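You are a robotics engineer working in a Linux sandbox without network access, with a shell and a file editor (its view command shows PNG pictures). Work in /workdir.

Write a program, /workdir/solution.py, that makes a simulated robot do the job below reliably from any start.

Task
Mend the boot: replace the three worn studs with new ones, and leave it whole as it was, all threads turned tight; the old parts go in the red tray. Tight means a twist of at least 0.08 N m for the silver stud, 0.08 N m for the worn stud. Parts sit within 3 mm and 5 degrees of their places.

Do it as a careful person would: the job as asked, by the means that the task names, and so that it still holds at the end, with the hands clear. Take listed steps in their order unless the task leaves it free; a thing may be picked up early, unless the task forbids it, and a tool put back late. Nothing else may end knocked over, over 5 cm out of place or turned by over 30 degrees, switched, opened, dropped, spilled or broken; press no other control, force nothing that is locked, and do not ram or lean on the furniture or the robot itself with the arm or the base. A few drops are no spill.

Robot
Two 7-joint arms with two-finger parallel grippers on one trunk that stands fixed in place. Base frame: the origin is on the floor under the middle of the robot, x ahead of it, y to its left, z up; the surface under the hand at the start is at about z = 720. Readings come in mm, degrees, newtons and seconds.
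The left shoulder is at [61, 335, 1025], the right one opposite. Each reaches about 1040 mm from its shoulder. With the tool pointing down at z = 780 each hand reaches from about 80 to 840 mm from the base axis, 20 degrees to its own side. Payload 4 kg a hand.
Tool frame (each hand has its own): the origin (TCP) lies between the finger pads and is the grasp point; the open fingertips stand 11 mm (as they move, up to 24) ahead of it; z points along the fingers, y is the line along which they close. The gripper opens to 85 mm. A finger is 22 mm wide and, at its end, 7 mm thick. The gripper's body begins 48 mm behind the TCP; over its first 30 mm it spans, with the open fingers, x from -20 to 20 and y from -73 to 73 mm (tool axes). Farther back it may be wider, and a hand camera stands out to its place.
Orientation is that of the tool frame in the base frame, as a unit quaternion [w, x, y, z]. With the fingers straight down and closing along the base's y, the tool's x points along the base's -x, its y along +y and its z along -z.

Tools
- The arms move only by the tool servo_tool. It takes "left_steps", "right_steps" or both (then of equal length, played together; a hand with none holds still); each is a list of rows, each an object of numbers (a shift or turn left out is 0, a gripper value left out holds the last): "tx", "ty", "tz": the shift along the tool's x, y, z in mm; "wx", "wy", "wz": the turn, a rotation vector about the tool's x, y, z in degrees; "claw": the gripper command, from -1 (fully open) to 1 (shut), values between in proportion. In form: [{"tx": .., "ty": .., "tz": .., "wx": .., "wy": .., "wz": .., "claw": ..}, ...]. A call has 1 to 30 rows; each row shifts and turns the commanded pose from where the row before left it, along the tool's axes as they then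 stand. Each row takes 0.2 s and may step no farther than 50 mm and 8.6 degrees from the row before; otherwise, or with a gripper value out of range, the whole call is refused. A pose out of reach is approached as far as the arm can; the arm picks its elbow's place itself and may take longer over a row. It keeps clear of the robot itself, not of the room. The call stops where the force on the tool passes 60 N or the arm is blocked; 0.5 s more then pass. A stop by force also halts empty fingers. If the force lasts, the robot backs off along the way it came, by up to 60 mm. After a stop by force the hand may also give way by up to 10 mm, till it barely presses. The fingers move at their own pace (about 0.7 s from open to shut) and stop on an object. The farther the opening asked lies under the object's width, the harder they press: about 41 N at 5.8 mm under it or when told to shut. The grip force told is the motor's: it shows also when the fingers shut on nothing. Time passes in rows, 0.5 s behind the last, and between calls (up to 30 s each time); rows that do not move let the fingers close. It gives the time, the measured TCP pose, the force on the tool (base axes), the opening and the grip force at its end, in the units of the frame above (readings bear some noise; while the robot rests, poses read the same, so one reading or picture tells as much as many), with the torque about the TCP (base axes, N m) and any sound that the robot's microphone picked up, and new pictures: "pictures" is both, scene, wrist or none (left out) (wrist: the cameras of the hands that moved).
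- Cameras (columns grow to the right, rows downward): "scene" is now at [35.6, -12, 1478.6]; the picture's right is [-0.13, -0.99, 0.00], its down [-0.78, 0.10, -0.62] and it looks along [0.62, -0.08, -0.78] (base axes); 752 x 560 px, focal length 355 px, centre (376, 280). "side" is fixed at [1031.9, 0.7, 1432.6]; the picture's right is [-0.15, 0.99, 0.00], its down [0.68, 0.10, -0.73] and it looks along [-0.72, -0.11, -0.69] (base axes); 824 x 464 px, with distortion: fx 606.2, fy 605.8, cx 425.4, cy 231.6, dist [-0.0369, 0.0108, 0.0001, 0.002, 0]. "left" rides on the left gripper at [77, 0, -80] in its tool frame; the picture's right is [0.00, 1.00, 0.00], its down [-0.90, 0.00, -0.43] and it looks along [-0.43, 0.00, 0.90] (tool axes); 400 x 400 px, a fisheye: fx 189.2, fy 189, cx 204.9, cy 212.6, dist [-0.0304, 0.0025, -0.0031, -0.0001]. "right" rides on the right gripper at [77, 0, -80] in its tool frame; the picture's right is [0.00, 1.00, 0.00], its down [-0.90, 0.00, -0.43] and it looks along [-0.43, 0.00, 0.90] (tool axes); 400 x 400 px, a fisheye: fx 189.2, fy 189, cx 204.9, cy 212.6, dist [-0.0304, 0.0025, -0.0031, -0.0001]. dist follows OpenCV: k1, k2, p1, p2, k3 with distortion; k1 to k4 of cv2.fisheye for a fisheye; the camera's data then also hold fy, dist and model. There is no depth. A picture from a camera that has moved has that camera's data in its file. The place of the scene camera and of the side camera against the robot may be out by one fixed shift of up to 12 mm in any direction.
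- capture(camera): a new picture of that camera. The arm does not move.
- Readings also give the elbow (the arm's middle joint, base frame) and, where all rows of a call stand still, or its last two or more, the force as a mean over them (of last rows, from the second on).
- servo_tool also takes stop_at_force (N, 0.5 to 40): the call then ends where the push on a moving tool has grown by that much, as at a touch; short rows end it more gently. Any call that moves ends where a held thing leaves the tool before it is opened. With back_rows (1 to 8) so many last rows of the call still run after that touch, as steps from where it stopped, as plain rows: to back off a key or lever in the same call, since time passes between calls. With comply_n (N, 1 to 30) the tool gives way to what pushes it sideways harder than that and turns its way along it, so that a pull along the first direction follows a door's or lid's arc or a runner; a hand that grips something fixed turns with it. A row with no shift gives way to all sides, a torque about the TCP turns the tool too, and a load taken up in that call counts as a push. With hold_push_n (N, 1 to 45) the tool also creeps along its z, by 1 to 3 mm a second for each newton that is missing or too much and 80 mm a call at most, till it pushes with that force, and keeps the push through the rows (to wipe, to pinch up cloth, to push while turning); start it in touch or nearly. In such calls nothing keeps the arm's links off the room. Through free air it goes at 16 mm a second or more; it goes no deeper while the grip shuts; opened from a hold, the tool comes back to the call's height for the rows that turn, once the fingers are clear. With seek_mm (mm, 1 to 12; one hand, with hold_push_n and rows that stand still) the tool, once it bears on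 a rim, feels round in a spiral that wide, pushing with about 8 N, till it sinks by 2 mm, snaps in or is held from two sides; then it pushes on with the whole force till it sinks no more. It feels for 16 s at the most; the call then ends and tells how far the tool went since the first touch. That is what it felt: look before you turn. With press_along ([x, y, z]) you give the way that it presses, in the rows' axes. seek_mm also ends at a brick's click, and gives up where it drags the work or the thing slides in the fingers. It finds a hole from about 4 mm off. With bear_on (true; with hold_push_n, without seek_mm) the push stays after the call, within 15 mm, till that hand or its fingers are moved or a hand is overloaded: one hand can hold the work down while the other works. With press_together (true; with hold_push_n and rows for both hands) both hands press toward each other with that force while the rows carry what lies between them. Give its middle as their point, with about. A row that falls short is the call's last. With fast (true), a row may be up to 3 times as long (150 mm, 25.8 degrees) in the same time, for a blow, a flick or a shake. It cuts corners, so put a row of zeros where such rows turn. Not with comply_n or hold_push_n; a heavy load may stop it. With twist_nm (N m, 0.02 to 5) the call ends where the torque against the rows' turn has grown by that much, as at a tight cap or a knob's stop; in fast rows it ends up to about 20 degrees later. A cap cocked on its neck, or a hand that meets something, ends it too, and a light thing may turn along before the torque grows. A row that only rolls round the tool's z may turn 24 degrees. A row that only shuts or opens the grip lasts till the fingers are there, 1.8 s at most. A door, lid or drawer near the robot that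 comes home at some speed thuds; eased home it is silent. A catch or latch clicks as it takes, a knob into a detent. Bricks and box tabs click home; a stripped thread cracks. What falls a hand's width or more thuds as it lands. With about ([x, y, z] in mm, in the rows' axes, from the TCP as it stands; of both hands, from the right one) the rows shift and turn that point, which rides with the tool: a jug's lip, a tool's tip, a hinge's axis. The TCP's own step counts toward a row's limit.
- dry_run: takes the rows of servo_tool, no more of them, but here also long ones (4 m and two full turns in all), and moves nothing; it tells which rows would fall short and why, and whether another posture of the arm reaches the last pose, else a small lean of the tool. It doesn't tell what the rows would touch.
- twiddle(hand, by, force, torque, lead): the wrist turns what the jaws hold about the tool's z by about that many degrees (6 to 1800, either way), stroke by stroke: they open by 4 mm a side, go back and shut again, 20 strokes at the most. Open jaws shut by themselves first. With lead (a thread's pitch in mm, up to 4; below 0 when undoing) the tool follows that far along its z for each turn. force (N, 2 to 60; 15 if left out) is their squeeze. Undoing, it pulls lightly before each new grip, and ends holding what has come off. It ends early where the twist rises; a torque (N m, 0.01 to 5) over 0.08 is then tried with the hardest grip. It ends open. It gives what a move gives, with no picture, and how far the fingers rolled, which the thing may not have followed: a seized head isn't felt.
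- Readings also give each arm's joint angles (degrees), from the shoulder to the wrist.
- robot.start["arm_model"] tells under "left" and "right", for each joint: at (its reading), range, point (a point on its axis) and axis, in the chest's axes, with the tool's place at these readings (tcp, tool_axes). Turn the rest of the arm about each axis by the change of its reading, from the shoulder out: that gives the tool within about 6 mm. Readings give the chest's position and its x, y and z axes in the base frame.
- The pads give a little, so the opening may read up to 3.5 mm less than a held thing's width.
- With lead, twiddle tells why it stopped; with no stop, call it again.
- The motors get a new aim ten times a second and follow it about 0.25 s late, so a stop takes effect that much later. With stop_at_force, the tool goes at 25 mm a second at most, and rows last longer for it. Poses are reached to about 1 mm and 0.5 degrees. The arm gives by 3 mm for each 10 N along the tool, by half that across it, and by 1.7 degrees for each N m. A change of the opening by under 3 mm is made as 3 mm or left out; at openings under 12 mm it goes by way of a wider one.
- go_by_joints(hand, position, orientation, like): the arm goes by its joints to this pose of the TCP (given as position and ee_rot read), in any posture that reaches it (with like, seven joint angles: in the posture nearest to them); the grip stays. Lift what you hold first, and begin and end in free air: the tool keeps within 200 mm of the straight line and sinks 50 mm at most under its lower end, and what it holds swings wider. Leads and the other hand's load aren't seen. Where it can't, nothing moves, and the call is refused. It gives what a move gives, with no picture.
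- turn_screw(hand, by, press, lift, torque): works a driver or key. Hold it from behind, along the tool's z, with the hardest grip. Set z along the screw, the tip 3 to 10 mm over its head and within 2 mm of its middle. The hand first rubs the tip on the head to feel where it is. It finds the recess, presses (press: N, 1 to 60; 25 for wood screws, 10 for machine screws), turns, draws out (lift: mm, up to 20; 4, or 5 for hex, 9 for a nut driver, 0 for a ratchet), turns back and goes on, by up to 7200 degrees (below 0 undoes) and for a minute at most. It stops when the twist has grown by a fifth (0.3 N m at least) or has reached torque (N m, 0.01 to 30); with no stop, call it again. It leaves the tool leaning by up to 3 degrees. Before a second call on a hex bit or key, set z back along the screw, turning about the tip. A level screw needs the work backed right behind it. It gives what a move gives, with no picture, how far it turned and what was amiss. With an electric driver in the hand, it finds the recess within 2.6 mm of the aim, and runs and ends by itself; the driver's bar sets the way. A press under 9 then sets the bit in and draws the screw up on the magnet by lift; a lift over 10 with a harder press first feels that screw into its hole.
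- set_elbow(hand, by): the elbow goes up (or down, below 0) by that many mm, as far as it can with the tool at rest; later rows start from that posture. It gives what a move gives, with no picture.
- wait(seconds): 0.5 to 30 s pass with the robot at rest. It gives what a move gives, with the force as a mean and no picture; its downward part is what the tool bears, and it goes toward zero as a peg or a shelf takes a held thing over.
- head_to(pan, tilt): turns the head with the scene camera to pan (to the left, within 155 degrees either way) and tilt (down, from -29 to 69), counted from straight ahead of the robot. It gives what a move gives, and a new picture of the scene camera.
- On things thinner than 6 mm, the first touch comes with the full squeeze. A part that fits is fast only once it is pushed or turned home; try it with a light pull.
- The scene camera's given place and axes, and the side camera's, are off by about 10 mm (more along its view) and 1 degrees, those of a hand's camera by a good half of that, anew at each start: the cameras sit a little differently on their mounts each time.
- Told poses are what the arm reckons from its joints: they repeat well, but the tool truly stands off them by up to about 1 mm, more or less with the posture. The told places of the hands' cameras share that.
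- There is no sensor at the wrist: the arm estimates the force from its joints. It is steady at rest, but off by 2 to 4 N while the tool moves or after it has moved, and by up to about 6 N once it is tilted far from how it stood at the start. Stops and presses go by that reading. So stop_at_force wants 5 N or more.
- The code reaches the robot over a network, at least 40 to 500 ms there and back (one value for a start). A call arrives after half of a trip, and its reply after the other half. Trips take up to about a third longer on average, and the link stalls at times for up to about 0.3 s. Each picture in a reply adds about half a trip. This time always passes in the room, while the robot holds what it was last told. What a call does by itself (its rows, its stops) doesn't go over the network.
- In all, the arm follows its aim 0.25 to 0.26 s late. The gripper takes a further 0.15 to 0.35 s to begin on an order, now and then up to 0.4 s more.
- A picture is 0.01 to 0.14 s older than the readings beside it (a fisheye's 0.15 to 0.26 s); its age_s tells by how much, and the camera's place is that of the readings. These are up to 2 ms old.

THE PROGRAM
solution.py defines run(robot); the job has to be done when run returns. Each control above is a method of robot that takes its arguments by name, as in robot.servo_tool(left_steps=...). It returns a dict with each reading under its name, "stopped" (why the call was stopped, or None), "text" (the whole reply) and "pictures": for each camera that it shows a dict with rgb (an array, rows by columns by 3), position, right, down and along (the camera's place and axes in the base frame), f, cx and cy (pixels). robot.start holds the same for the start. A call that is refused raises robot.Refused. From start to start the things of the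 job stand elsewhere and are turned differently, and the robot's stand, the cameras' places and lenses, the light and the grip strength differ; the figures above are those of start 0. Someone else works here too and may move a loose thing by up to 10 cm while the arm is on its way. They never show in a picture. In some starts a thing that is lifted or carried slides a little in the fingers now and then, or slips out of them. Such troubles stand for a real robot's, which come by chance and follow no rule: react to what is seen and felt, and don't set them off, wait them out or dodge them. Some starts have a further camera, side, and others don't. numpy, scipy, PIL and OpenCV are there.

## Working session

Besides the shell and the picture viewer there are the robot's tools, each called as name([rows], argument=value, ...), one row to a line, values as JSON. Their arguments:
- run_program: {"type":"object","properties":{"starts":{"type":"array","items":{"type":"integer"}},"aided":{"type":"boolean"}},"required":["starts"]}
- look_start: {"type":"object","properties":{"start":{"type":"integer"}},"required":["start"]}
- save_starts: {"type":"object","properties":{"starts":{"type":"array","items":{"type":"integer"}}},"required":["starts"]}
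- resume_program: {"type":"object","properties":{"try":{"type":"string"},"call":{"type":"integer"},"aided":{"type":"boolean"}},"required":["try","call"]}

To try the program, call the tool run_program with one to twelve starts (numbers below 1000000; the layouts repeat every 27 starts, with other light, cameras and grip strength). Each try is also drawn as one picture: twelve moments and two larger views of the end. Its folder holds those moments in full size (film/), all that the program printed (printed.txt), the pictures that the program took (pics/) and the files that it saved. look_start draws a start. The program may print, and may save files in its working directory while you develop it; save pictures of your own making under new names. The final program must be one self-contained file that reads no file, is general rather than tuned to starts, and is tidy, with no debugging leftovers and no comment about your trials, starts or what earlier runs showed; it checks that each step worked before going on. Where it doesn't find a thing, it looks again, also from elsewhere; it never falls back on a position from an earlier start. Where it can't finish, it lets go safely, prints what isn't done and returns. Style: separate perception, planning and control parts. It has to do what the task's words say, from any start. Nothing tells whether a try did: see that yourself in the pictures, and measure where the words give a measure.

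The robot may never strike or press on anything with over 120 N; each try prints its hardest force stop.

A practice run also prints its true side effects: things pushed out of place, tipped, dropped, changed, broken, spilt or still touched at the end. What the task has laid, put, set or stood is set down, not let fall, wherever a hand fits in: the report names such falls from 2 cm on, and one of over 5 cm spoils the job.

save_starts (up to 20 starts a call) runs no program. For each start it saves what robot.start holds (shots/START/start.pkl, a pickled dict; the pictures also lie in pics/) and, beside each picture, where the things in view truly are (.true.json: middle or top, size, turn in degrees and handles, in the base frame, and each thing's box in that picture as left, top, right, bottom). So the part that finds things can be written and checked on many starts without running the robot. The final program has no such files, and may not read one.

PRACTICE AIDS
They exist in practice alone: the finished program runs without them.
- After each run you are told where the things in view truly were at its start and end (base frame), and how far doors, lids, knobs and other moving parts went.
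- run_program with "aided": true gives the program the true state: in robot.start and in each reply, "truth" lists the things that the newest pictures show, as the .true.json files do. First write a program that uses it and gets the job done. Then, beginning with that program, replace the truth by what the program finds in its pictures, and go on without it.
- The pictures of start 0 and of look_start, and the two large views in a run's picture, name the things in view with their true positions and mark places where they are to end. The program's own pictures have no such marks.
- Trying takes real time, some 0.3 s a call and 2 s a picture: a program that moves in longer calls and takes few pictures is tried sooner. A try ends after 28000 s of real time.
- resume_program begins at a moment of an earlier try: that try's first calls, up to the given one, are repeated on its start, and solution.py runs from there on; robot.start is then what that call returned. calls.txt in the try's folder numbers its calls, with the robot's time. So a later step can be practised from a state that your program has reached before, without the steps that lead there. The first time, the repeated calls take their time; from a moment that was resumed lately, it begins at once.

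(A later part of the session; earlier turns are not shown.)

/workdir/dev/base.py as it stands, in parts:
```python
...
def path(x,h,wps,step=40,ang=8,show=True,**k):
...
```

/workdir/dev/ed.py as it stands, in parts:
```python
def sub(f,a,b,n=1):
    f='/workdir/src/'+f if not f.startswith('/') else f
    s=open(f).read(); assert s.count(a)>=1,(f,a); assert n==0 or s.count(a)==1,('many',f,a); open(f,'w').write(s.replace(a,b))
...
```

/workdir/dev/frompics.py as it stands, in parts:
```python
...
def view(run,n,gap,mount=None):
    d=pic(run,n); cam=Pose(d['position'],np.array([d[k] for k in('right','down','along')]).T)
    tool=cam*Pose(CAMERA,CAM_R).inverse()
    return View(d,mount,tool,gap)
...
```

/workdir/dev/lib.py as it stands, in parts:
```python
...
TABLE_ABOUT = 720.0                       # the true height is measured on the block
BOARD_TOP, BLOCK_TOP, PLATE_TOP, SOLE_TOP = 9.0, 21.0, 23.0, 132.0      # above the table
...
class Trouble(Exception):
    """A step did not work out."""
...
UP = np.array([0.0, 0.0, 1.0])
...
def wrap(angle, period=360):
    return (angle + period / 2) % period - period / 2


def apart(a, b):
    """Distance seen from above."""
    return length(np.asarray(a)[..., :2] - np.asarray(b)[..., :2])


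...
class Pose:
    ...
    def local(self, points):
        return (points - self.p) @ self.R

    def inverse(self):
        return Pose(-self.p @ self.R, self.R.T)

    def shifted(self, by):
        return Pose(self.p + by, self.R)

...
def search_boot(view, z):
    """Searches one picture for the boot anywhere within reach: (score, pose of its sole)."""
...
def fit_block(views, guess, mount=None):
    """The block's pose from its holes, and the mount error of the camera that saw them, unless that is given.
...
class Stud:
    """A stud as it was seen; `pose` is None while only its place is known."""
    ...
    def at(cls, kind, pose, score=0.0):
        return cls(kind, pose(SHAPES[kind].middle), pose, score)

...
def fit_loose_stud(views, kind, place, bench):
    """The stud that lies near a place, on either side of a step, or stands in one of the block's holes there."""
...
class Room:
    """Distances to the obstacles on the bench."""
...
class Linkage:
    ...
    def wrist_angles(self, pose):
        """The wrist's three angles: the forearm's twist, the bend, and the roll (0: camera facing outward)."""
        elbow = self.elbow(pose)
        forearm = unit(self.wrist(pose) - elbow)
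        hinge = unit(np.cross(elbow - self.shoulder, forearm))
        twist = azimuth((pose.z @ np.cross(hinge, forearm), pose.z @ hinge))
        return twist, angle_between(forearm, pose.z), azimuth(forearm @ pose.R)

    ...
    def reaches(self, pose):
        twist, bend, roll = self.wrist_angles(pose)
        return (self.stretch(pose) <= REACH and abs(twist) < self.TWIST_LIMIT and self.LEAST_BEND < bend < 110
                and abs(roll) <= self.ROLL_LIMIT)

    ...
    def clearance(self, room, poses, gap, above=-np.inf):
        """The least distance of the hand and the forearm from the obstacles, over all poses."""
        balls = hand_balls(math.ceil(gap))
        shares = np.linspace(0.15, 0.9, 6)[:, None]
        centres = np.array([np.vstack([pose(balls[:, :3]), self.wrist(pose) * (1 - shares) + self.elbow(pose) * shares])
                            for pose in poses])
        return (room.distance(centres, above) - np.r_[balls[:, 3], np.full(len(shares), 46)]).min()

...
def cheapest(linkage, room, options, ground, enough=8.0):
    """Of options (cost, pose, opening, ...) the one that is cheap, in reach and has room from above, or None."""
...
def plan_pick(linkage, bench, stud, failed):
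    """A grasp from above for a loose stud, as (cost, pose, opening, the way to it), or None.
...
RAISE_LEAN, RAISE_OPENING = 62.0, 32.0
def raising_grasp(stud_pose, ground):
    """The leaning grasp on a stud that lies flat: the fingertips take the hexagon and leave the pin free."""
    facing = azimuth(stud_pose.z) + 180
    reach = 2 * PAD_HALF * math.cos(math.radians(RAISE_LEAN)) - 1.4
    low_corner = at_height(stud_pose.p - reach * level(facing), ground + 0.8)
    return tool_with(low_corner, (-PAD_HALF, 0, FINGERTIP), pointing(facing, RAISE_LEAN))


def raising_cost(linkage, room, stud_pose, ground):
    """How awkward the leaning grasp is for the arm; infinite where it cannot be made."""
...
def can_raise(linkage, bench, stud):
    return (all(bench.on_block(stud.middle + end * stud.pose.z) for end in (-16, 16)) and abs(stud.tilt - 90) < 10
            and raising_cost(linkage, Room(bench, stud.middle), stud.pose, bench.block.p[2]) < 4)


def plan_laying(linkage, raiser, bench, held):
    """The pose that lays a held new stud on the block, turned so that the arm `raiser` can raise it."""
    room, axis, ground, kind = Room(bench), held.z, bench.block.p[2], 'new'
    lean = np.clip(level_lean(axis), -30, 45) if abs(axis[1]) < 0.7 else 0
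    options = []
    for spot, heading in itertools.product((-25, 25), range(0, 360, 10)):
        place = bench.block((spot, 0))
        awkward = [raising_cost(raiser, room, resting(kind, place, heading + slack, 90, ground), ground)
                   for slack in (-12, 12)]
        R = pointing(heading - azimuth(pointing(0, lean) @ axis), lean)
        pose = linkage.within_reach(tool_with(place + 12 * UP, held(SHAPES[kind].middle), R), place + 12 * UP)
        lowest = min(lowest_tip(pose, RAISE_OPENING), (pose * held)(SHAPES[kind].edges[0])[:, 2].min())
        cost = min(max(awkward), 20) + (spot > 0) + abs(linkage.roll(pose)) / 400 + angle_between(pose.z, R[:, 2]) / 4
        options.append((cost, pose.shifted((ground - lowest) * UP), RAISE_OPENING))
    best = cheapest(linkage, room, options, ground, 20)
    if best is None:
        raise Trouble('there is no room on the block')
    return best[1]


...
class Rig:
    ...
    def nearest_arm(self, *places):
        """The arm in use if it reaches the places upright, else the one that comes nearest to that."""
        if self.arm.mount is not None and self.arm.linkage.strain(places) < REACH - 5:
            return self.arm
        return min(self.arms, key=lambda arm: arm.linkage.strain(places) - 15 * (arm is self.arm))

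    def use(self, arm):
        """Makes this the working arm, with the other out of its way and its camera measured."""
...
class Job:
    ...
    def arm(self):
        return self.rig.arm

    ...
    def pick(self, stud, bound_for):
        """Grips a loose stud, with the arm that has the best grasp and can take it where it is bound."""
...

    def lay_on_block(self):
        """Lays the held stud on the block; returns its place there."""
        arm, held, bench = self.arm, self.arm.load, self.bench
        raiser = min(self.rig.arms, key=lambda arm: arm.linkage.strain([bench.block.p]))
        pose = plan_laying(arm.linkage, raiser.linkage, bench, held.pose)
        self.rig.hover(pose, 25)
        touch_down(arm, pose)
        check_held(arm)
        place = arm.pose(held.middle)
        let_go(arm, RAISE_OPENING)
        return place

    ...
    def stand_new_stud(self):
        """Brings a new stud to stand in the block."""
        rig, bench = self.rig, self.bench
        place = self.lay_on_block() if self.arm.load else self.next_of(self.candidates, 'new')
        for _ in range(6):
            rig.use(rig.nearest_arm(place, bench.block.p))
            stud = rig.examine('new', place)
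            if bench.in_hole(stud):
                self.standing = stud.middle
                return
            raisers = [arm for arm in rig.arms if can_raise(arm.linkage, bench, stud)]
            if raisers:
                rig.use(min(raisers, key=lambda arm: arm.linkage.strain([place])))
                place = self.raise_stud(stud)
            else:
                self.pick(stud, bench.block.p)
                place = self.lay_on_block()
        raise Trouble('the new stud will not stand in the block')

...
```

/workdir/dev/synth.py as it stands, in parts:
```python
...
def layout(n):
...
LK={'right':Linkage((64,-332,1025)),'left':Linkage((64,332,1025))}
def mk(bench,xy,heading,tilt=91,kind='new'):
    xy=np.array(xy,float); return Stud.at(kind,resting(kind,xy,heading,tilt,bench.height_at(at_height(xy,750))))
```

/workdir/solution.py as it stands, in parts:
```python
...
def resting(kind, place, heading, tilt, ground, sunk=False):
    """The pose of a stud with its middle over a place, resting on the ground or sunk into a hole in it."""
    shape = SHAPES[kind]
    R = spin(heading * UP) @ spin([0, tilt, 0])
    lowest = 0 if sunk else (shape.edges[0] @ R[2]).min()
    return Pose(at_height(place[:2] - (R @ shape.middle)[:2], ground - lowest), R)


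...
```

```bash
cd /workdir && cat build.sh; cat dev/hook_log.py dev/hook_trace.py; sed -n '/^class Bench/,/^def /p' solution.py
```

```text
#!/bin/bash
# build.sh [hook files...]: joins src/*.py into lib.py, and lib.py plus hooks into solution.py
cd /workdir
python - "$@" <<'P'
import glob,sys
s='\n\n\n'.join(open(f).read().strip('\n') for f in sorted(glob.glob('src/*.py')))+'\n'
open('dev/lib.py','w').write(s)
if sys.argv[1:]!=['lib']:
    open('solution.py','w').write(s+''.join('\n\n'+open(f).read() for f in sys.argv[1:]))
P
# ---- dev only: logging wrapper
import pickle, traceback, time
import builtins
_out = []
def note(*a): _out.append(' '.join(str(v) for v in a))
class Spy:
    def __init__(s, robot):
        s._r = robot; s.start = robot.start; s.Refused = robot.Refused; s.log = []; s.tag = ''; s.last = dict(robot.start); s.verbose = True
    def __getattr__(s, name):
        f = getattr(s._r, name)
        def call(**k):
            o = f(**k)
            s.last.update({a: b for a, b in o.items() if a not in ('pictures', 'truth', 'text')})
            for cam, pic in (o.get('pictures') or {}).items():
                s.log.append(dict(tag=s.tag, cam=cam, pic=pic, truth=o.get('truth'), state={a: b for a, b in s.last.items() if a.startswith(('left', 'right', 'time'))}))
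            if s.verbose and name != 'capture':
                h = k.get('hand') or ('left' if 'left_steps' in k else 'right')
                note('  .', name[:5], h[0], len(k.get(h + '_steps', [])), {a: b for a, b in k.items() if 'steps' not in a and a != 'hand'} or '', 't', o.get('time_s'), o.get(h + '_position'), 'F', o.get(h + '_ft_force'), 'Mz', (o.get(h + '_moment') or [0] * 3)[2], 'g', o.get(h + '_finger_gap'), 'J', [round(v) for v in o.get(h + '_joint angles', [])], (o['stopped'] or '')[:110], o.get('sound') or '')
            return o
        return call
    def save(s): pickle.dump(s.log, open('log.pkl', 'wb')); open('trace.txt', 'w').write('\n'.join(_out) + '\n')
def _traced(owner, name, show=None):
    f = getattr(owner, name) if owner else globals()[name]
    def g(*a, **k):
        if owner in (Job, Rig): note('>>', name, *[x for x in a[1:] if isinstance(x, (int, str))]); SPY.tag = name
        elif owner is None and not show: note(' >', name)
        try: r = f(*a, **k)
        except Trouble as t: note('!!', name, t); raise
        except Exception: note('!!', name, 'EXC', traceback.format_exc()[-700:]); raise
        if show: note('  =', name, show(r, *a))
        return r
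    if owner: setattr(owner, name, g)
    else: globals()[name] = g
def _st(s, *a): return s and f'{s.kind} {s.middle.round(1)} h{wrap(s.heading):.0f} t{s.tilt:.0f} s{s.score:.2f}'
def _po(p): return f'{p.p.round(1)} f{swing_and_facing(p.R)[1]:.0f} lean{angle_between(p.z, -UP):.0f}'
for n in 'take_stock pick lay_on_block raise_stud stand_new_stud put_in_tray count_strays clear_stray reach_stud remove_worn bring_new resume_new advance begin review recover end'.split(): _traced(Job, n)
for n in 'find_bench measure_camera feel_block survey still_there look_in_tray check_tray inspect_socket'.split(): _traced(Rig, n)
_traced(Rig, 'examine', _st)
for n in ('stand_in_hole', 'unscrew', 'start_thread', 'descend'): _traced(None, n)
_traced(None, 'tighten', lambda r, *a: r); _traced(None, 'seated', lambda r, *a: r); _traced(None, 'touch_down', lambda r, *a: round(r, 1))
_traced(StudFit, 'follow', _st); _traced(None, 'plan_turning', lambda r, *a: (r.lean, round(r.low), round(r.high)))
_traced(None, 'fit_loose_stud', _st); _traced(None, 'fit_seated_stud', _st)
_traced(None, 'find_studs', lambda r, *a: [f'{w:.2f} ' + (_st(s) if s.pose else str(s.middle.round())) for w, s in r[:5]]); _traced(None, 'plan_pick', lambda r, *a: r and (round(r[0], 1), _po(r[1]), round(r[2]))); _traced(None, 'plan_laying', lambda r, *a: _po(r))
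_traced(None, 'plan_drop', lambda r, *a: _po(r[0])); _traced(None, 'plan_standing', lambda r, *a: _po(r[0])); _traced(None, 'find_tray', lambda r, *a: r and (r.p.round(1), round(r.yaw)))
_traced(None, 'tray_contents', lambda r, *a: r and np.round(r).tolist()); _traced(None, 'empty_socket', lambda r, v, p: r is not None and (r.round(1), (r - p).round(1)))
_traced(None, 'fit_block', lambda r, *a: (r[0].p.round(1), round(r[0].yaw, 1), r[1].round(1))); _traced(None, 'search_boot', lambda r, *a: (round(r[0], 2), r[1] and r[1].p.round(1)))
_traced(None, 'plan_reaching_in', lambda r, *a: r and (round(r[0], 1), _po(r[1]), round(r[2])))
_traced(None, 'brownness', lambda r, *a: r.round(2))
_traced(None, 'comes_free', lambda r, *a: r)
def _inhand(arm, why):
    if not arm.holding or 'truth' not in SPY.start: return
    tag = SPY.tag; SPY.tag = 'held ' + why
    o = arm.robot.capture(camera=arm.side); SPY.tag = tag
    S = [t for t in o.get('truth') or [] if t['name'] in ('silver stud', 'worn stud')]
    t = min(S, key=lambda t: length(np.array(t['centre']) - arm.pose.p), default=None)
    note('  = held', why, t and (arm.pose.local(np.array(t['centre'])).round(1), t['tilt']), 'thought', arm.load and (arm.load.middle.round(1), round(angle_between(arm.pose.R @ arm.load.pose.z, UP))))
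_g = Job.gripped
def _gr(s, stud): _g(s, stud); _inhand(s.arm, 'grip')
Job.gripped = _gr
_tr = Arm.travel
def _trav(s, *a, **k): _tr(s, *a, **k); _inhand(s, 'travel')
Arm.travel = _trav
_run = run
def run(robot):
    global SPY
    SPY = Spy(robot)
    try: _run(SPY)
    except Exception: t = traceback.format_exc(); note(t); print(t[-500:])
    finally: SPY.save()
class Bench:
    """What is known of the work place. The boot's pose is that of its sole, the block's that of its top."""
    table: float
    boot: Pose
    block: Pose
    tray: Pose = None
    loose: list = field(default_factory=list)       # the studs that lie about
    vacant: list = field(default_factory=list)      # the sockets without a stud

    @classmethod
    def about(cls, boot):
        """The bench as it may be expected round a boot."""
        return cls(boot.p[2] - SOLE_TOP, boot, boot * Pose.flat(*BLOCK_FROM_BOOT, BLOCK_TOP - SOLE_TOP, 0))

    def socket(self, index):
        return self.boot(SOCKETS[index])

    def forget(self, place):
        self.loose = [stud for stud in self.loose if apart(stud.middle, place) > 15]

    @property
    def board(self):
        return self.block(box(*BOARD))

    def surfaces(self):
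        """The level tops that a stud may lie on, as (outline, height), lowest first."""
        tops = [(self.board, self.table + BOARD_TOP)]
        if self.tray:
            tops.append((self.tray(box(0, 0, *TRAY_HALF)), self.tray.p[2] + TRAY_FLOOR))
        return tops + [(self.boot(box(*PLATE)), self.table + PLATE_TOP),
                       (self.block(box(*BLOCK)), self.block.p[2]), (self.boot(SOLE), self.boot.p[2])]

    def solids(self, without=None):
        """All obstacles as upright prisms (outline, bottom, top), but for the stud at `without`."""
        sole = self.boot.p[2]
        standing = self.surfaces()[:-1] + [(self.boot(post + ring(POST_RADIUS)), sole) for post in POSTS]
        if self.tray:
            (a, b), half = TRAY_HALF, TRAY_WALL / 2
            walls = [box(side * (a - half), 0, half, b) for side in (-1, 1)]
            walls += [box(0, side * (b - half), a, half) for side in (-1, 1)]
            standing += [(self.tray(wall), self.tray.p[2] + TRAY_RIM) for wall in walls]
        studs = [(place, 10, place[2] + 17) for place in self.boot(SOCKETS)]
        studs += [(stud.middle, 12, stud.middle[2] + 12) for stud in self.loose]
        return ([(outline, self.table, top) for outline, top in standing]
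                + [(self.boot(outline), sole - depth, sole) for outline, depth in UPPERS]
                + [(place[:2] + ring(radius), top - 24, top) for place, radius, top in studs
                   if without is None or apart(place, without) > 12])

    def height_at(self, place):
        tops = [top for outline, top in self.surfaces() if inside(outline, place) >= 0 and top < place[2] + 20]
        return max([self.table, *tops])

    def on_sole(self, place):
        return place[2] > self.boot.p[2] - 20

    def into_plate(self, place):
        """How far a place lies inside the edge of the plate that the boot's stand rests on; below 0 outside."""
        return -np.inf if self.on_sole(place) else inside(self.boot(box(*PLATE)), place)

    def on_block(self, place):
        return inside(self.block(box(*BLOCK)), place) >= 0

    def in_hole(self, stud):
        return stud.tilt < 10 and apart(self.block(HOLES), stud.middle).min() < 0.5

    def in_tray(self, place):
        return self.tray is not None and inside(self.tray(box(0, 0, *TRAY_HALF)), place) > -3

    def in_socket(self, place):
        return self.on_sole(place) and apart(self.boot(np.delete(SOCKETS, self.vacant, axis=0)), place).min() < 12

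    def likelihood(self, place, change):
        """How likely a spot in a picture is a loose stud, going by its place and by how much that has changed."""
        if self.in_socket(place):
            return 0.0
        if self.in_tray(place) or self.into_plate(place) > -3:
            return max(0.2, 2 * change)
        return max(1 / (1 + (min(inside(self.board, place), 0) / 80) ** 2), 2 * change)

    def height_under_tray(self, middle):
        return self.table + BOARD_TOP * (inside(self.board, middle) > 0)


def inside(outline, place):
```

```bash
cd /workdir && cat dev/frompics.py; cat dev/t179.py; sed -n '/^class Rig/,/    def examine/p' solution.py
```

```text
import json,glob,numpy as np
from PIL import Image
from lib import *
CAM_R=np.array([[0,1,0],[-0.9,0,-0.43],[-0.43,0,0.9]],float).T
U,_,Vt=np.linalg.svd(CAM_R); CAM_R=U@Vt
def pic(run,n):
    f=glob.glob(f'/workdir/runs/{run}/pics/{n:03d}_*.png'); f=[x for x in f if 'right' in x or 'left' in x][0]
    d=json.load(open(f[:-4]+'.json')); d['rgb']=np.array(Image.open(f).convert('RGB')); return d
def view(run,n,gap,mount=None):
    d=pic(run,n); cam=Pose(d['position'],np.array([d[k] for k in('right','down','along')]).T)
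    tool=cam*Pose(CAMERA,CAM_R).inverse()
    return View(d,mount,tool,gap)
def numbers(run): return sorted(int(f.split('/')[-1][:3]) for f in glob.glob(f'/workdir/runs/{run}/pics/*.png') if not f.split('/')[-1].startswith('000'))
from synth import *
import lib
bench,S=layout(17)
real=lib.free_to_shut; lk=LK['right']
for tilt in (111,91):
  for h in (58,148,238,328):
    st=mk(bench,(459,-165),h,tilt); room=Room(bench,st.middle); g=bench.height_at(st.middle)
    d=lambda b: b and f"{b[0]:.1f}/o{b[2]:.0f}/l{angle_between(b[1].z,-UP):.0f}/f{azimuth(b[1].R[:,0]):.0f}/{b[1].local(st.middle).round()}/c{lk.clearance(room,[b[1]],b[2],g+1):.0f} {real(lk,room,b[1],b[2],g)}"
    lib.free_to_shut=lambda *a: True
    a=plan_pick(lk,bench,st,[])
    lib.free_to_shut=real
    print(tilt,h,st.middle.round(),d(a),'->',d(plan_pick(lk,bench,st,[])))
class Rig:
    """The robot at the bench. It works with one arm at a time and keeps `bench` up to date."""

    def __init__(self, robot):
        self.robot = robot
        self.arms = [Arm(robot, 'right'), Arm(robot, 'left')]
        self.arm, self.bench = self.arms[0], None
        self.views, self.white = [], None           # the pictures of the last survey, and how they show white
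        self.outset, self.first_views = None, []    # the bench as it was expected, and as it was first seen
        self.attempt = 0                            # a repeated attempt looks from other places

    # ---- the arms

    def park(self, arm):
        if not arm.parked:
            arm.rise((self.bench.table if self.bench else TABLE_ABOUT) + 260)
            place = at_height(arm.linkage.shoulder + (390, math.copysign(185, arm.linkage.shoulder[1]), 0), 1020)
            arm.swing_to(Pose(place, pointing(arm.linkage.outward(place))))
            arm.parked = True

    def nearest_arm(self, *places):
        """The arm in use if it reaches the places upright, else the one that comes nearest to that."""
        if self.arm.mount is not None and self.arm.linkage.strain(places) < REACH - 5:
            return self.arm
        return min(self.arms, key=lambda arm: arm.linkage.strain(places) - 15 * (arm is self.arm))

    def use(self, arm):
        """Makes this the working arm, with the other out of its way and its camera measured."""
        for other in self.arms:
            if other is not arm:
                self.park(other)
        self.arm = arm
        if arm.mount is None and self.views:
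            self.measure_camera([self.look_from(pose_over_boot(arm.linkage, self.bench))])

    def go(self, pose, gap=None, without=None):
        self.arm.travel(Room(self.bench, without), pose, gap)

    def hover(self, pose, height, gap=None, without=None):
        self.go(self.arm.linkage.column(pose, pose.p[2] + height)[-1], gap, without)

    # ---- taking pictures

    def look_from(self, pose, gap=None):
        self.go(pose, gap)
        return self.arm.look()

    def look_round(self, target, rolls, **how):
        """Near pictures of a place from several sides, starting with the side the wrist is turned to."""
        arm = self.arm
        rolls = np.sort(rolls)[::-1 if arm.joints[6] > 0 else 1] + (0, 35, -35)[self.attempt % 3]
        gap = None if arm.holding else 36
        poses = poses_round(arm.linkage, Room(self.bench, target), target, gap or arm.gap, rolls, **how)
        if not poses:
            raise Trouble('there is no way to look at a place from near by')
        return [self.look_from(pose, gap) for pose in poses]

    def first_looks(self):
        """Pictures that may show the boot: from the head, turned this way and that, then from the hands."""
        yield View(self.robot.start['pictures']['scene'])
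        for pan in (0, -35, 35):
            yield View(self.robot.head_to(pan=pan, tilt=50)['pictures']['scene'])
        for arm, aside in itertools.product(self.arms, (450, 150)):
            self.use(arm)
            spot = np.array([550, math.copysign(aside, arm.linkage.shoulder[1]), 1150])
            arm.move(arm.linkage.glide(arm.aim, pose_to_view(arm.linkage, spot)))
            yield arm.look()

    # ---- the bench as a whole

    def find_bench(self):
        """Finds the boot, and with it about where the rest stands."""
        self.views = self.first_views = []
        for arm in self.arms:
            arm.mount = None
            self.park(arm)
        for view in self.first_looks():
            score, boot = search_boot(view, TABLE_ABOUT + SOLE_TOP)
            if score > BOOT_MATCH:
                self.bench = Bench.about(boot)
                self.use(self.nearest_arm(self.bench.block.p))
                score, boot = search_boot(self.look_from(pose_over_boot(self.arm.linkage, self.bench)), boot.p[2])
                if score > BOOT_MATCH:
                    self.bench, self.outset = Bench.about(boot), Bench.about(boot)
                    return
                self.park(self.arm)
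        raise Trouble('the boot is not to be seen')

    def measure_camera(self, far_views):
        """Finds the error of the working hand's camera from the block's holes; returns all pictures used."""
        arm, bench = self.arm, self.bench
        views = far_views + self.look_round(bench.block.p, (-120, -40, 40, 120), nearest=85)
        bench.block, mount = fit_block(views, bench.block)
        if not self.views:
            rise = self.feel_block(views) - bench.block.p[2]
            bench.table, bench.boot = bench.table + rise, bench.boot.shifted(rise * UP)
            bench.block, mount = fit_block(views, bench.block.shifted(rise * UP))
        arm.mount, arm.white = mount, sole_white(far_views, bench.boot)
        return views

    def feel_block(self, views):
        """The height of the block's top, found by touching a bare part of it with the fingertips."""
        arm = self.arm
        things = [place for strength, place in spot_studs(views, self.bench, 'new') if strength > 0.15]
        pose, opening = plan_touch(arm.linkage, self.bench, things, arm.joints[6])
        self.go(pose.shifted(30 * UP), opening)
        touch_down(arm, pose, early=14, late=20)
        height = lowest_tip(arm.pose, arm.gap) - 0.2
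        arm.rise(arm.pose.p[2] + 35)
        return height

    def survey(self):
        """Looks over the whole board, and notes where the boot, the block and the tray are."""
        arm, bench = self.arm, self.bench
        far_views = [self.look_from(pose_over_boot(arm.linkage, self.outset), None if arm.holding else FULLY_OPEN)]
        shift = 45 * level(135 * self.attempt) * (self.attempt % 3 == 2)
        far_views += [self.look_from(pose) for pose in survey_poses(arm.linkage, self.outset, shift)]
        views = self.measure_camera(far_views) if arm.mount is None else far_views
        score, boot = search_boot(views[0], bench.boot.p[2])
        if score < BOOT_MATCH:
            raise Trouble('the boot is not to be seen')
        bench.boot = boot
        bench.block = fit_block(views, bench.block, arm.mount)[0]
        bench.tray = find_tray(far_views, bench) or bench.tray
        self.views, self.first_views, self.white = views, self.first_views or far_views, arm.white

    def candidates(self, kind):
        """The loose studs of this kind that the last survey may show: (weight, stud)."""
        earlier = [] if self.first_views[0] is self.views[0] else self.first_views
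        return find_studs(self.views, self.bench, kind, self.white, earlier)

    # ---- single things

    def examine(self, kind, place):
```

```bash
cd /workdir && cat dev/synth.py; cat > dev/t202.py <<'E'
from frompics import *
from synth import LK, layout
run='050_start202'
far=[view(run,n,85) for n in (11,13,15,18,20,22,25,27,30)]
score,boot=search_boot(far[0],TABLE_ABOUT+SOLE_TOP); 
bench,S=layout(202%27)
print(bench.block.p,bench.boot.p)
near=[view(run,n,36) for n in (33,35,38,40)]
bench.block,mount=fit_block(far+near,bench.block)
print(bench.block.p,bench.block.yaw)
bench.loose=[Stud('new',np.array(p,float)) for p in ((537,-56,737),(576,-196,737))]
lk=LK['right']
for ns in ((72,74),(91,93),(112,114),(132,135),(150,152),(192,194),(211,214),(358,361),(509,511),(526,528),(543,545)):
    vs=[view(run,n,36,mount) for n in ns]
    place=bench.block((-25,0))+7*UP
    st=fit_loose_stud(vs,'new',place,bench)
    room=Room(bench,st.middle); g=bench.block.p[2]
    pose=raising_grasp(st.pose,g)
    print(ns,st.middle.round(1),round(st.heading),round(st.tilt),round(st.score,2),'cost',raising_cost(lk,room,st.pose,g),'reach',lk.reaches(pose),np.round(lk.wrist_angles(pose)),round(lk.clearance(room,[pose,pose.shifted(30*UP)],RAISE_OPENING,g+1)))
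E
./build.sh lib; cd dev; python t202.py
```

```text
import json,glob,pickle
from lib import *
def layout(n):
    T={}
    for f in glob.glob(f'/workdir/shots/{n}/**/*.true.json',recursive=True):
        j=json.load(open(f)); j=j if isinstance(j,list) else j.get('things',j)
        for t in j: T[t['name'],tuple(t.get('centre',t.get('top',[])))]=t
    T=list(T.values())
    b=[t for t in T if 'boot' in t['name']]
    seated=[t for t in T if 'stud' in t['name'] and 'centre' in t and t['centre'][2]>850]
    yaw=seated[0]['yaw']
    if b: boot=Pose.flat(*b[0]['centre'][:2],852,yaw)
    else:
        R=spin(yaw*UP)[:2,:2]; best=None
        for s in SOCKETS:
            c=np.array(seated[0]['centre'][:2])-R@s; P=c+SOCKETS@R.T
            e=sum(apart(P,t['centre']).min() for t in seated)
            if best is None or e<best[0]: best=(e,c)
        boot=Pose.flat(*best[1],852,yaw)
    tr=[t for t in T if t['name']=='stud tray']
    tray=tr and Pose.flat(*tr[0]['top'][:2],729,tr[0]['yaw']) or None
    bench=Bench(720,boot,boot*Pose.flat(*BLOCK_FROM_BOOT,BLOCK_TOP-SOLE_TOP,0),tray)
    studs=[t for t in T if t['name']=='silver stud' and t['centre'][2]<800]
    return bench,studs
LK={'right':Linkage((64,-332,1025)),'left':Linkage((64,332,1025))}
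def mk(bench,xy,heading,tilt=91,kind='new'):
    xy=np.array(xy,float); return Stud.at(kind,resting(kind,xy,heading,tilt,bench.height_at(at_height(xy,750))))
[ 514.5 -165.   741. ] [665. -15. 852.]
[ 514.67950228 -165.61658572  741.        ] -90.0250091140573
(72, 74) [ 514.3 -140.5  749.7] -239 92 1.23 cost 1.9872591820819445 reach True [ -56.   76. -154.] 10
(91, 93) [ 513.6 -139.9  749.5] -238 93 1.24 cost 1.9828884329956076 reach True [ -57.   75. -155.] 10
(112, 114) [ 514.  -140.3  749.6] -239 92 1.26 cost 1.9786746527153918 reach True [ -56.   76. -154.] 11
(132, 135) [ 513.8 -140.2  749.5] -240 93 1.25 cost 1.9872591820819445 reach True [ -55.   76. -154.] 10
(150, 152) [ 513.2 -140.2  749.6] -240 92 1.23 cost 1.9786746527153918 reach True [ -55.   76. -154.] 11
(192, 194) [ 513.  -139.7  749.5] -240 91 1.21 cost 1.9953316541975115 reach True [ -55.   76. -154.] 10
(211, 214) [ 514.9 -141.6  749.2] -61 93 1.22 cost 1.7920531335561498 reach True [ 46.  87. 149.] 15
(358, 361) [ 515.  -140.8  749.3] -60 92 1.2 cost 1.771351137423365 reach True [ 46.  88. 149.] 16
(509, 511) [ 515.3 -141.6  750.1] -242 110 1.23 cost 1.9786746527153918 reach True [ -53.   78. -153.] 11
(526, 528) [ 510.8 -138.9  750. ] -240 109 1.23 cost 1.9828884329956076 reach True [ -55.   77. -154.] 10
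(543, 545) [ 512.4 -142.5  749.4] -239 92 1.26 cost 1.908094025960193 reach True [ -56.   75. -155.] 12
```

```bash
cd /workdir && sed -n '/    def clearance/,/^def /p' solution.py | head -60; sed -n '/^class Room/,/^class /p' solution.py | head -70; cat > dev/t202b.py <<'E'
from synth import *
for n,loose in ((13,[(537,-56,737),(576,-196,737)]),(13,[]),(7,[]),(9,[]),(15,[])):
    bench,S=layout(n)
    bench.loose=[Stud('new',np.array(p,float)) for p in loose]
    lk=LK['right']; g=bench.block.p[2]; room=Room(bench)
    for spot in (-25,25):
        out=[]
        for h in range(0,360,10):
            sp=resting('new',bench.block((spot,0)),h,90,g); pose=raising_grasp(sp,g)
            c=raising_cost(lk,room,sp,g)
            if lk.reaches(pose):
                s=lk.clearance(room,[pose,pose.shifted(30*UP)],RAISE_OPENING,g+1)
                if s>0: out.append(f'{h}:{s:.0f}/{c:.1f}')
        print(n,len(loose),spot,' '.join(out))
E
cd dev; python t202b.py
```

```text
    def clearance(self, room, poses, gap, above=-np.inf):
        """The least distance of the hand and the forearm from the obstacles, over all poses."""
        balls = hand_balls(math.ceil(gap))
        shares = np.linspace(0.15, 0.9, 6)[:, None]
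        centres = np.array([np.vstack([pose(balls[:, :3]), self.wrist(pose) * (1 - shares) + self.elbow(pose) * shares])
                            for pose in poses])
        return (room.distance(centres, above) - np.r_[balls[:, 3], np.full(len(shares), 46)]).min()

    def column(self, pose, z):
        """The poses from this one straight up to the height z, kept within reach."""
        rise = max(z - pose.p[2], 0)
        heights = np.linspace(0, rise, math.ceil(rise / 30) + 1)
        return [self.within_reach(pose.shifted(height * UP)) for height in heights]

    def glide(self, start, goal):
        """Poses along the straight line to the goal, turning the way round that the wrist allows."""
        (swing, facing), (goal_swing, goal_facing) = swing_and_facing(start.R), swing_and_facing(goal.R)
        roll_change = self.roll(goal) - self.roll(start)
        turn = roll_change + wrap(goal_facing - facing - roll_change)
        angle = math.hypot(turn, length(goal_swing - swing))
        count = max(1, math.ceil(length(goal.p - start.p) / 40), math.ceil(angle / 8))
        return [self.within_reach(Pose(start.p + share * (goal.p - start.p),
                                       spin(swing + share * (goal_swing - swing)) @ pointing(facing + share * turn)))
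                for share in np.linspace(0, 1, count + 1)]

    def route(self, room, start, goal, gap, margin=18.0):
        """A way up, across and down, as low as the obstacles allow: a list of legs."""
        if self.clearance(room, [goal], gap) < 0.5:
            raise Trouble('there is no room for the hand at the next pose')
        margin = min([margin] + [0.9 * self.clearance(room, [end], gap) for end in (start, goal)])
        lowest = max(start.p[2], goal.p[2])
        for z in (None, *np.arange(lowest, max(lowest, room.top) + 160, 20)):
            up, down = ([end] if z is None else self.column(end, z) for end in (start, goal))
            across = self.glide(up[-1], down[-1])
            dense = [Pose((a.p + b.p) / 2, a.R) for a, b in zip(across, across[1:])] + across
            needed = margin if length(up[-1].p - down[-1].p) < 30 else max(margin, 15)
            if self.clearance(room, dense, gap) >= max(needed, 4):
                return [leg for leg in (up[1:], across[1:], down[-2::-1]) if leg]
        raise Trouble('there is no free way to the next pose')


# ======================================================================================================
# Planning: views, grasps and turns
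# ======================================================================================================

def pose_to_view(linkage, spot, inward=False):
class Room:
    """Distances to the obstacles on the bench."""
    SIZE = 1000

    def __init__(self, bench, without=None):
        self.floor = bench.table
        self.corner = bench.boot.p[:2] - self.SIZE / 2
        free = defaultdict(lambda: np.ones((self.SIZE, self.SIZE), np.uint8))
        for outline, bottom, top in bench.solids(without):
            drawn(None, outline[:, :2] - self.corner, 0, free[round(bottom), round(top)])
        self.layers = [(*heights, cv2.distanceTransform(image, cv2.DIST_L2, 5)) for heights, image in free.items()]
        self.top = max(top for _, top in free)

    def distance(self, points, above=-np.inf):
        """From points to the nearest obstacle that is higher than `above`."""
        cells = np.clip(points[..., :2] - self.corner + 0.5, 0, self.SIZE - 1).astype(int)
        z = points[..., 2]
        nearest = z - self.floor if self.floor > above else np.full(z.shape, 1000.0)
        for bottom, top, aside in self.layers:
            if top > above:
                nearest = np.minimum(nearest, np.hypot(aside[cells[..., 1], cells[..., 0]], z - z.clip(bottom, top)))
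        return nearest

    def in_sight(self, eye, target, size=10.0):
        along = np.arange(3 * size, length(eye - target), 5.0)
        return self.distance(target + along[:, None] * unit(eye - target)).min() > size


@functools.lru_cache
def hand_balls(gap):
    """Balls (x, y, z, radius) in tool axes that mark the skin of the gripper, its camera and the wrist."""
    points = []
    for part in gripper_parts(gap):
        lower, upper = part[:4], part[4:]
        spacing = 6 if lower[0, 2] > 0 else 13
        for share in np.linspace(0, 1, math.ceil((lower[0, 2] - upper[0, 2]) / spacing) + 1):
            corners = lower + share * (upper - lower)
            points += [*corners, *(corners[[0, 1, 2]] + corners[[2, 3, 3]]) / 2]
    points += itertools.product((-54, -40), (-17, 0, 17), (-84, -104, -123))
    balls = [(*point, 0) for point in points] + [(84, 0, -94, 26), (50, 0, -105, 22)]
    balls += [(47, y, -162, 30) for y in (-25, 25)]
    return np.array(balls + [(0, 0, z, 46) for z in np.linspace(-125, -WRIST_TO_TCP, 7)])


class Linkage:
13 2 -25 90:18/2.5 100:15/1.8 110:12/1.9 120:10/2.0 130:14/1.8 280:9/inf 290:14/1.8 300:16/1.8 310:17/1.9 320:13/3.2
13 2 25 80:8/inf 90:8/inf 100:18/1.7 110:27/1.3 120:30/1.2 170:44/2.3 280:17/1.7 290:14/1.8 300:10/inf 310:8/inf 320:9/inf
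13 0 -25 90:31/2.0 100:44/0.6 110:60/0.0 120:73/0.0 130:77/0.0 280:65/0.0 290:53/0.3 300:38/0.9 310:26/1.5 320:13/3.2
13 0 25 80:26/2.2 90:35/1.0 100:50/0.4 110:63/0.0 120:77/0.0 170:95/1.7 280:86/0.0 290:84/0.0 300:71/0.0 310:58/0.4 320:45/2.2
7 0 -25 80:18/2.7 90:31/1.2 100:44/0.6 110:60/0.0 120:73/0.0 260:74/0.0 270:71/0.0 280:65/0.0 290:53/0.3 300:38/1.8
7 0 25 80:26/1.5 90:35/1.0 100:50/0.4 110:63/0.0 260:91/0.0 270:88/0.0 280:86/0.0 290:84/0.1 300:71/1.6
9 0 -25 100:65/1.1 110:53/0.3 120:38/0.9 130:26/1.4 140:13/2.2 260:18/2.3
9 0 25 110:84/0.5 120:71/0.0 130:58/0.1 140:45/0.6 260:26/1.6 270:36/2.3
15 0 -25 70:31/3.0 80:50/0.7 90:59/0.1 100:65/0.0 110:73/0.0 270:20/1.6 280:10/inf
15 0 25 60:55/1.5 70:69/0.3 80:84/0.0 90:86/0.0 100:88/0.0 150:102/1.0 160:105/1.7 220:92/1.1 270:52/0.3 280:38/0.9 290:28/1.3 300:17/1.9
```

```bash
cd /workdir && cat src/44_skills.py; cat dev/ed.py; ls src
```

```text
# ======================================================================================================
# Control: what the fingers do
# ======================================================================================================

SLIDE = 11.0        # how far a stud may have slid down in the fingers
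OVERLAP = 5.7       # how far leaning fingertips go on from a lying stud's shoulder to take its hexagon
PUSH = 3.0          # how far the stud may be from where it was seen, and so how far they push it
PULL = 5.0          # how far the arm is told to rise to draw on a stud; it gives, so this makes about 10 N


def descend(arm, pose):
    """Lowers the open hand to a pose that should be free."""
    arm.play(arm.line(pose.shifted(4 * UP), 4), stop_at_force=14)
    if arm.pose.p[2] > pose.p[2] + 7 or apart(arm.pose.p, pose.p) > 4:
        raise Trouble('the fingers met something on the way down')
    arm.move([pose.shifted(3 * UP), None])
    arm.settle(pose.shifted(3 * UP))
    arm.move([pose, None])


@contextlib.contextmanager
def gone_in(arm, way):
    """Takes the hand along a way from its first pose, and back again whatever happens at the other end."""
    try:
        if len(way) > 1 and arm.move([*way[1:], None]):
            raise Trouble('the hand met something on its way')
        yield
    finally:
        if arm.closed and arm.load is None:
            arm.play([max(arm.gap + 8, 25)])
        arm.move([arm.aim.shifted(4 * UP), *way[::-1], None])


def take(arm, least=14.0, most=24.0):
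    arm.play([SHUT])
    if not least < arm.gap < most:
        raise Trouble(f'the fingers shut to {arm.gap:.0f} mm, which is not a stud')


def touch_down(arm, pose, early=SLIDE, late=14.0):
    """Lowers the hand till it touches, which should be at about this pose; returns how much higher it was."""
    start = pose.shifted(early * UP)
    if arm.aim.p[2] > start.p[2] + 3 and arm.play(arm.line(start, 4), stop_at_force=12):
        raise Trouble('the hand touched something too early')
    if not arm.feel(pose.shifted(-late * UP)):
        raise Trouble('the hand found nothing to touch')
    return arm.pose.p[2] - pose.p[2]


def skim_down(arm, pose):
    """Brings the fingertips just over the top that they should nearly touch at this pose."""
    arm.settle(pose.shifted(22 * UP))
    rise = touch_down(arm, pose, early=4) + 0.8
    if abs(rise) > 3:
        raise Trouble('the fingers met something on the way down')
    arm.move([pose.shifted(rise * UP), None])
    arm.settle(pose.shifted(rise * UP))


def take_lying(arm, pose):
    """Takes a lying stud's hexagon with the leaning fingertips; returns how far from `pose` they have it.

    Tips that fall short of the hexagon shoot the stud off, and tips that go too far cover its pin. So they first
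    close round the cone and push the stud along by its shoulder, which brings that to a known place.
    """
    ahead = level(azimuth(pose.z))
    skim_down(arm, pose.shifted(-(OVERLAP + PUSH) * ahead))
    arm.move([2 * CONE['new'][1] + 1, None, *arm.line(arm.aim.shifted(2 * PUSH * ahead), 1.5), None])
    grasp = arm.pose.shifted(OVERLAP * ahead)
    arm.move([CORNERS + 7, None, grasp, None])
    arm.settle(grasp)
    take(arm)
    return arm.pose.p - pose.p


def let_go(arm, opening):
    arm.move([opening, *arm.linkage.column(arm.aim, arm.aim.p[2] + 35)[1:], None])


def check_held(arm):
    if not arm.holding:
        raise Trouble('the stud slipped out of the fingers')


def check_loose(arm):
    """Draws lightly on the stud that the fingers have taken, to be sure that it is not fast."""
    fast = arm.feel(arm.aim.shifted(12 * UP), force=9, step=2)
    check_held(arm)
    if fast:
        arm.load = None
        raise Trouble('the stud is not loose')


def stand_in_hole(arm, pose):
    """Feels the pin of a held stud into the hole at whose mouth it is at `pose`, and lets the stud go."""
    ahead = level(swing_and_facing(pose.R)[1])
    aside = np.cross(UP, ahead)

    def probe(offset, above):
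        goal = pose.shifted(offset[0] * ahead + offset[1] * aside)
        arm.move([arm.aim.shifted(max(goal.p[2] + above - arm.aim.p[2], 0) * UP), goal.shifted(above * UP), None])
        arm.settle(goal.shifted(above * UP))
        check_held(arm)
        return touch_down(arm, goal, early=above)

    flat = probe((7, 0), 8)
    for offset in ((0, 0), *ring(1.6, 6)[[0, 3, 1, 4, 2, 5]], *ring(3.0, 10)[[0, 5, 1, 6, 9, 4]]):
        if probe(offset, flat + 4) < flat - 1.0:
            let_go(arm, RAISE_OPENING)
            return
    raise Trouble('the pin did not find the hole')


def regrip(arm, turning, facing, start):
    """Opens at one facing and swings back to another."""
    arm.move([arm.pose, turning.OPENING, turning.grip(facing), *turning.arc(facing, start), None])


def comes_free(arm, turning, facing):
    """Draws on the stud that the fingers hold at the sole; if it comes along, lifts it clear of its socket."""
    grip = turning.grip(facing)
    arm.play([grip.shifted(PULL * UP), None, None])
    if arm.pose.p[2] - grip.p[2] > 0.6 * PULL and not arm.feel(grip.shifted((PULL + 10) * UP), force=9, step=2):
        arm.play([None])
        check_held(arm)
        if arm.pose.p[2] - grip.p[2] > PULL + 6 and arm.force[2] > -6:
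            return True
    check_held(arm)
    arm.play([grip])
    return False


def unscrew(arm, turning, facing):
    """Undoes the stud that the open fingers stand round, and ends holding it just above its socket."""
    turned = 0
    while turned < 2 * THREAD_TURN:
        arm.play([SHUT, turning.grip(facing, 2 + PULL), *turning.arc(facing, turning.high, 2 + PULL)])
        turned += turning.high - facing
        if comes_free(arm, turning, turning.high):
            return
        facing = turning.first(turning.high, 1)
        regrip(arm, turning, turning.high, facing)
    raise Trouble('the worn stud does not come off')


def start_thread(arm, turning, grip_height):
    """Sets the held stud on the socket and turns it till it holds against a pull. Returns the last facing."""
    for slid in (0, 0, 2.5, -2.5):
        way = replace(turning, offset=turning.offset + slid)
        contact = way.grip(way.high, grip_height + PIN_LENGTH)
        arm.settle(contact.shifted(SLIDE * UP))
        check_held(arm)
        height = grip_height + PIN_LENGTH + touch_down(arm, contact)
        arm.play([way.grip(way.high, height - 3), *way.arc(way.high, way.low, height - 4)])
        pressed = arm.pose.p[2]
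        arm.play([way.grip(way.low, height + PULL), None, None])
        check_held(arm)
        if arm.pose.p[2] - pressed < 2.7:
            return way.low
        arm.move([way.grip(way.low, height + 8), *way.arc(way.low, way.high, height + 8)])
    raise Trouble('the thread does not catch')


def seated(arm, turning, facing):
    """Turns on in small steps. A tight stud stays behind and wedges the shut fingers apart.

    Returns whether it did so, and the facing reached.
    """
    start = min(turning.high, (turning.low + turning.high) / 2 + 45)
    start -= (start - facing) % 60 if turning.high - turning.low > 120 else 0
    regrip(arm, turning, facing, start)
    take(arm)
    gaps = [arm.gap]
    for facing in np.arange(start - 5, max(start - 90, turning.low - 15), -5):
        arm.play([turning.grip(facing), None])
        gaps.append(arm.gap)
        if arm.gap > min(gaps) + 0.9:
            return True, facing
        if len(gaps) > 6 and np.ptp(gaps[-6:]) < 0.3:
            break
    return False, facing


def tighten(arm, turning, facing):
    """Turns the started stud in, stroke by stroke, till it is tight. Returns how far it turned."""
    turned = 0
    while turned < 2 * THREAD_TURN:
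        start = turning.first(facing, -1)
        regrip(arm, turning, facing, start)
        take(arm)
        flats, facing = min(arm.gap, FLATS + 0.3), start
        for end in (turning.low + 16, turning.low):
            stopped = arm.play(turning.arc(facing, end) + [None], twist_nm=0.3)
            check_held(arm)
            facing = end if not stopped else end + (swing_and_facing(arm.pose.R)[1] - end + 5) % 360 - 5
            if stopped or arm.gap > flats + 0.6:
                turned += start - facing
                tight, facing = seated(arm, turning, facing)
                if tight:
                    arm.move([turning.OPENING])
                    return turned
                break
        else:
            turned += start - facing
    raise Trouble('the new stud does not get tight')
def sub(f,a,b,n=1):
    f='/workdir/src/'+f if not f.startswith('/') else f
    s=open(f).read(); assert s.count(a)>=1,(f,a); assert n==0 or s.count(a)==1,('many',f,a); open(f,'w').write(s.replace(a,b))
def between(f,a,b,new):
    f='/workdir/src/'+f if not f.startswith('/') else f
    s=open(f).read(); i=s.index(a); j=s.index(b,i) if b else len(s); open(f,'w').write(s[:i]+new+s[j:])
00_head.py
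10_geometry.py
20_view.py
22_boot.py
24_stud.py
26_search.py
30_room.py
34_plans.py
40_arm.py
44_skills.py
48_rig.py
50_job.py
```

```bash
cd /workdir && python - <<'E'
import sys; sys.path.insert(0,'dev')
from ed import *
sub('34_plans.py','''def plan_laying(linkage, raiser, bench, held):
    """The pose that lays a held new stud on the block, turned so that the arm `raiser` can raise it."""
''','''def plan_laying(linkage, raiser, bench, held, unfit):
    """The pose that lays a held new stud on the block, turned so that the arm `raiser` can raise it.

    It keeps off the ways in which the studs `unfit` lay, which could not be raised.
    """
''')
sub('34_plans.py','for slack in (-12, 12)]','for slack in (-12, 0, 12)]')
sub('34_plans.py','''        options.append((cost, pose.shifted((ground - lowest) * UP), RAISE_OPENING))
    best = cheapest(linkage, room, options, ground, 20)
    if best is None:
        raise Trouble('there is no room on the block')''','''        cost += sum(apart(stud.middle, place) < 15 and abs(wrap(stud.heading - heading)) < 25 for stud in unfit)
        options.append((cost, pose.shifted((ground - lowest) * UP), RAISE_OPENING))
    best = cheapest(linkage, room, options, ground, 20)
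    if best is None:
        raise Trouble('there is no room on the block')''')
sub('50_job.py','def lay_on_block(self):','def lay_on_block(self, unfit=()):')
sub('50_job.py','plan_laying(arm.linkage, raiser.linkage, bench, held.pose)','plan_laying(arm.linkage, raiser.linkage, bench, held.pose, unfit)')
sub('50_job.py','''        for _ in range(6):
            rig.use(rig.nearest_arm(place, bench.block.p))''','''        unfit = []
        for _ in range(6):
            rig.use(rig.nearest_arm(place, bench.block.p))''')
sub('50_job.py','''                self.pick(stud, bench.block.p)
                place = self.lay_on_block()
''','''                unfit.append(stud)
                self.pick(stud, bench.block.p)
                place = self.lay_on_block(unfit)
''')
E
./build.sh lib; sed -n '/^def cheapest/,/^def plan_/p' dev/lib.py; sed -n '/^class Stud:/,/^def /p' dev/lib.py
cat > dev/t202c.py <<'E'
from synth import *
import time
for n,loose in ((13,[(537,-56,737),(576,-196,737)]),(13,[]),(7,[]),(9,[]),(15,[])):
    bench,S=layout(n)
    bench.loose=[Stud('new',np.array(p,float)) for p in loose]
    lk=LK['right']; g=bench.block.p[2]
    for flip in (0,180):
        st=mk(bench,bench.block((0,-90))[:2],40+flip,91)
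        pl=plan_pick(lk,bench,st,[])
        if not pl: print('none'); continue
        held=pl[1].inverse()*st.pose
        unfit=[]; out=[]
        for k in range(4):
            t=time.time(); pose=plan_laying(lk,lk,bench,held,unfit)
            s=Stud.at('new',pose*held); s=mk(bench,s.middle[:2],s.heading,91); unfit.append(s)
            out.append(f'{bench.block.local(s.middle)[0]:.0f}/{s.heading%360:.0f}/{can_raise(lk,bench,s)}/{raising_cost(lk,Room(bench),s.pose,g):.1f}')
        print(n,len(loose),*out,round(time.time()-t,2))
E
cd dev; python t202c.py
```

```text
def cheapest(linkage, room, options, ground, enough=8.0):
    """Of options (cost, pose, opening, ...) the one that is cheap, in reach and has room from above, or None."""
    best, least = None, np.inf
    for cost, pose, opening, *more in sorted(options, key=lambda option: option[0]):
        if cost >= least:
            break
        total = cost if linkage.reaches(pose) else np.inf
        for height in (pose.p[2], room.top + 50):
            if total < least:
                spare = min(linkage.clearance(room, linkage.column(pose, height), opening, ground + 1), enough)
                total = cost + 4 * (1 - spare / enough) ** 2 if spare >= 1 else np.inf
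        if total < least and not free_to_shut(linkage, room, pose, opening, ground):
            total += 8
        if total < least:
            best, least = (total, pose, opening, *more), total
    return best


def lowest_tip(pose, gap):
    return pose(np.vstack(gripper_parts(gap)[:2]))[:, 2].min()


def plan_touch(linkage, bench, things, roll):
class Stud:
    """A stud as it was seen; `pose` is None while only its place is known."""
    kind: str
    middle: np.ndarray
    pose: Pose = None
    score: float = 0.0

    @classmethod
    def at(cls, kind, pose, score=0.0):
        return cls(kind, pose(SHAPES[kind].middle), pose, score)

    @property
    def tilt(self):
        return angle_between(self.pose.z, UP)

    @property
    def heading(self):
        """The azimuth of its tip as it lies, or of a flat as it stands."""
        return azimuth(self.pose.R[:, 1]) - 90


def blueness(view):
13 2 -25/110/True/1.9 -25/300/True/1.8 -25/110/True/1.9 -25/300/True/1.8 0.56
13 2 -25/300/True/1.8 -25/110/True/1.9 -25/300/True/1.8 -25/110/True/1.9 0.66
13 0 -25/110/True/0.0 -25/290/True/0.3 25/290/True/0.0 -25/110/True/0.0 0.54
13 0 -25/110/True/0.0 -25/290/True/0.3 25/290/True/0.0 -25/110/True/0.0 0.55
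7 0 -25/280/True/0.0 -25/110/True/0.0 25/270/True/0.0 -25/280/True/0.0 0.53
7 0 -25/280/True/0.0 -25/110/True/0.0 25/270/True/0.0 -25/280/True/0.0 0.55
9 0 -25/110/True/0.3 25/120/True/0.0 -25/110/True/0.3 25/120/True/0.0 0.47
9 0 -25/110/True/0.3 25/120/True/0.0 -25/110/True/0.3 25/120/True/0.0 0.54
15 0 -25/100/True/0.0 25/90/True/0.0 -25/100/True/0.0 25/90/True/0.0 0.56
15 0 25/280/True/0.9 25/70/True/0.3 25/280/True/0.9 25/70/True/0.3 0.55
```

```bash
cd /workdir && ./build.sh && cp -r src src_v51 && cp solution.py /tmp/clean51.py && awk 'length>120' solution.py | wc -l && diff /tmp/clean50.py solution.py; python -m py_compile solution.py
```

```text
0
1316,1317c1316,1320
< def plan_laying(linkage, raiser, bench, held):
<     """The pose that lays a held new stud on the block, turned so that the arm `raiser` can raise it."""
---
> def plan_laying(linkage, raiser, bench, held, unfit):
>     """The pose that lays a held new stud on the block, turned so that the arm `raiser` can raise it.
> 
>     It keeps off the ways in which the studs `unfit` lay, which could not be raised.
>     """
1324c1327
<                    for slack in (-12, 12)]
---
>                    for slack in (-12, 0, 12)]
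1328a1332
>         cost += sum(apart(stud.middle, place) < 15 and abs(wrap(stud.heading - heading)) < 25 for stud in unfit)
2047c2051
<     def lay_on_block(self):
---
>     def lay_on_block(self, unfit=()):
2051c2055
<         pose = plan_laying(arm.linkage, raiser.linkage, bench, held.pose)
---
>         pose = plan_laying(arm.linkage, raiser.linkage, bench, held.pose, unfit)
2076a2081
>         unfit = []
2087a2093
>                 unfit.append(stud)
2089c2095
<                 place = self.lay_on_block()
---
>                 place = self.lay_on_block(unfit)
```

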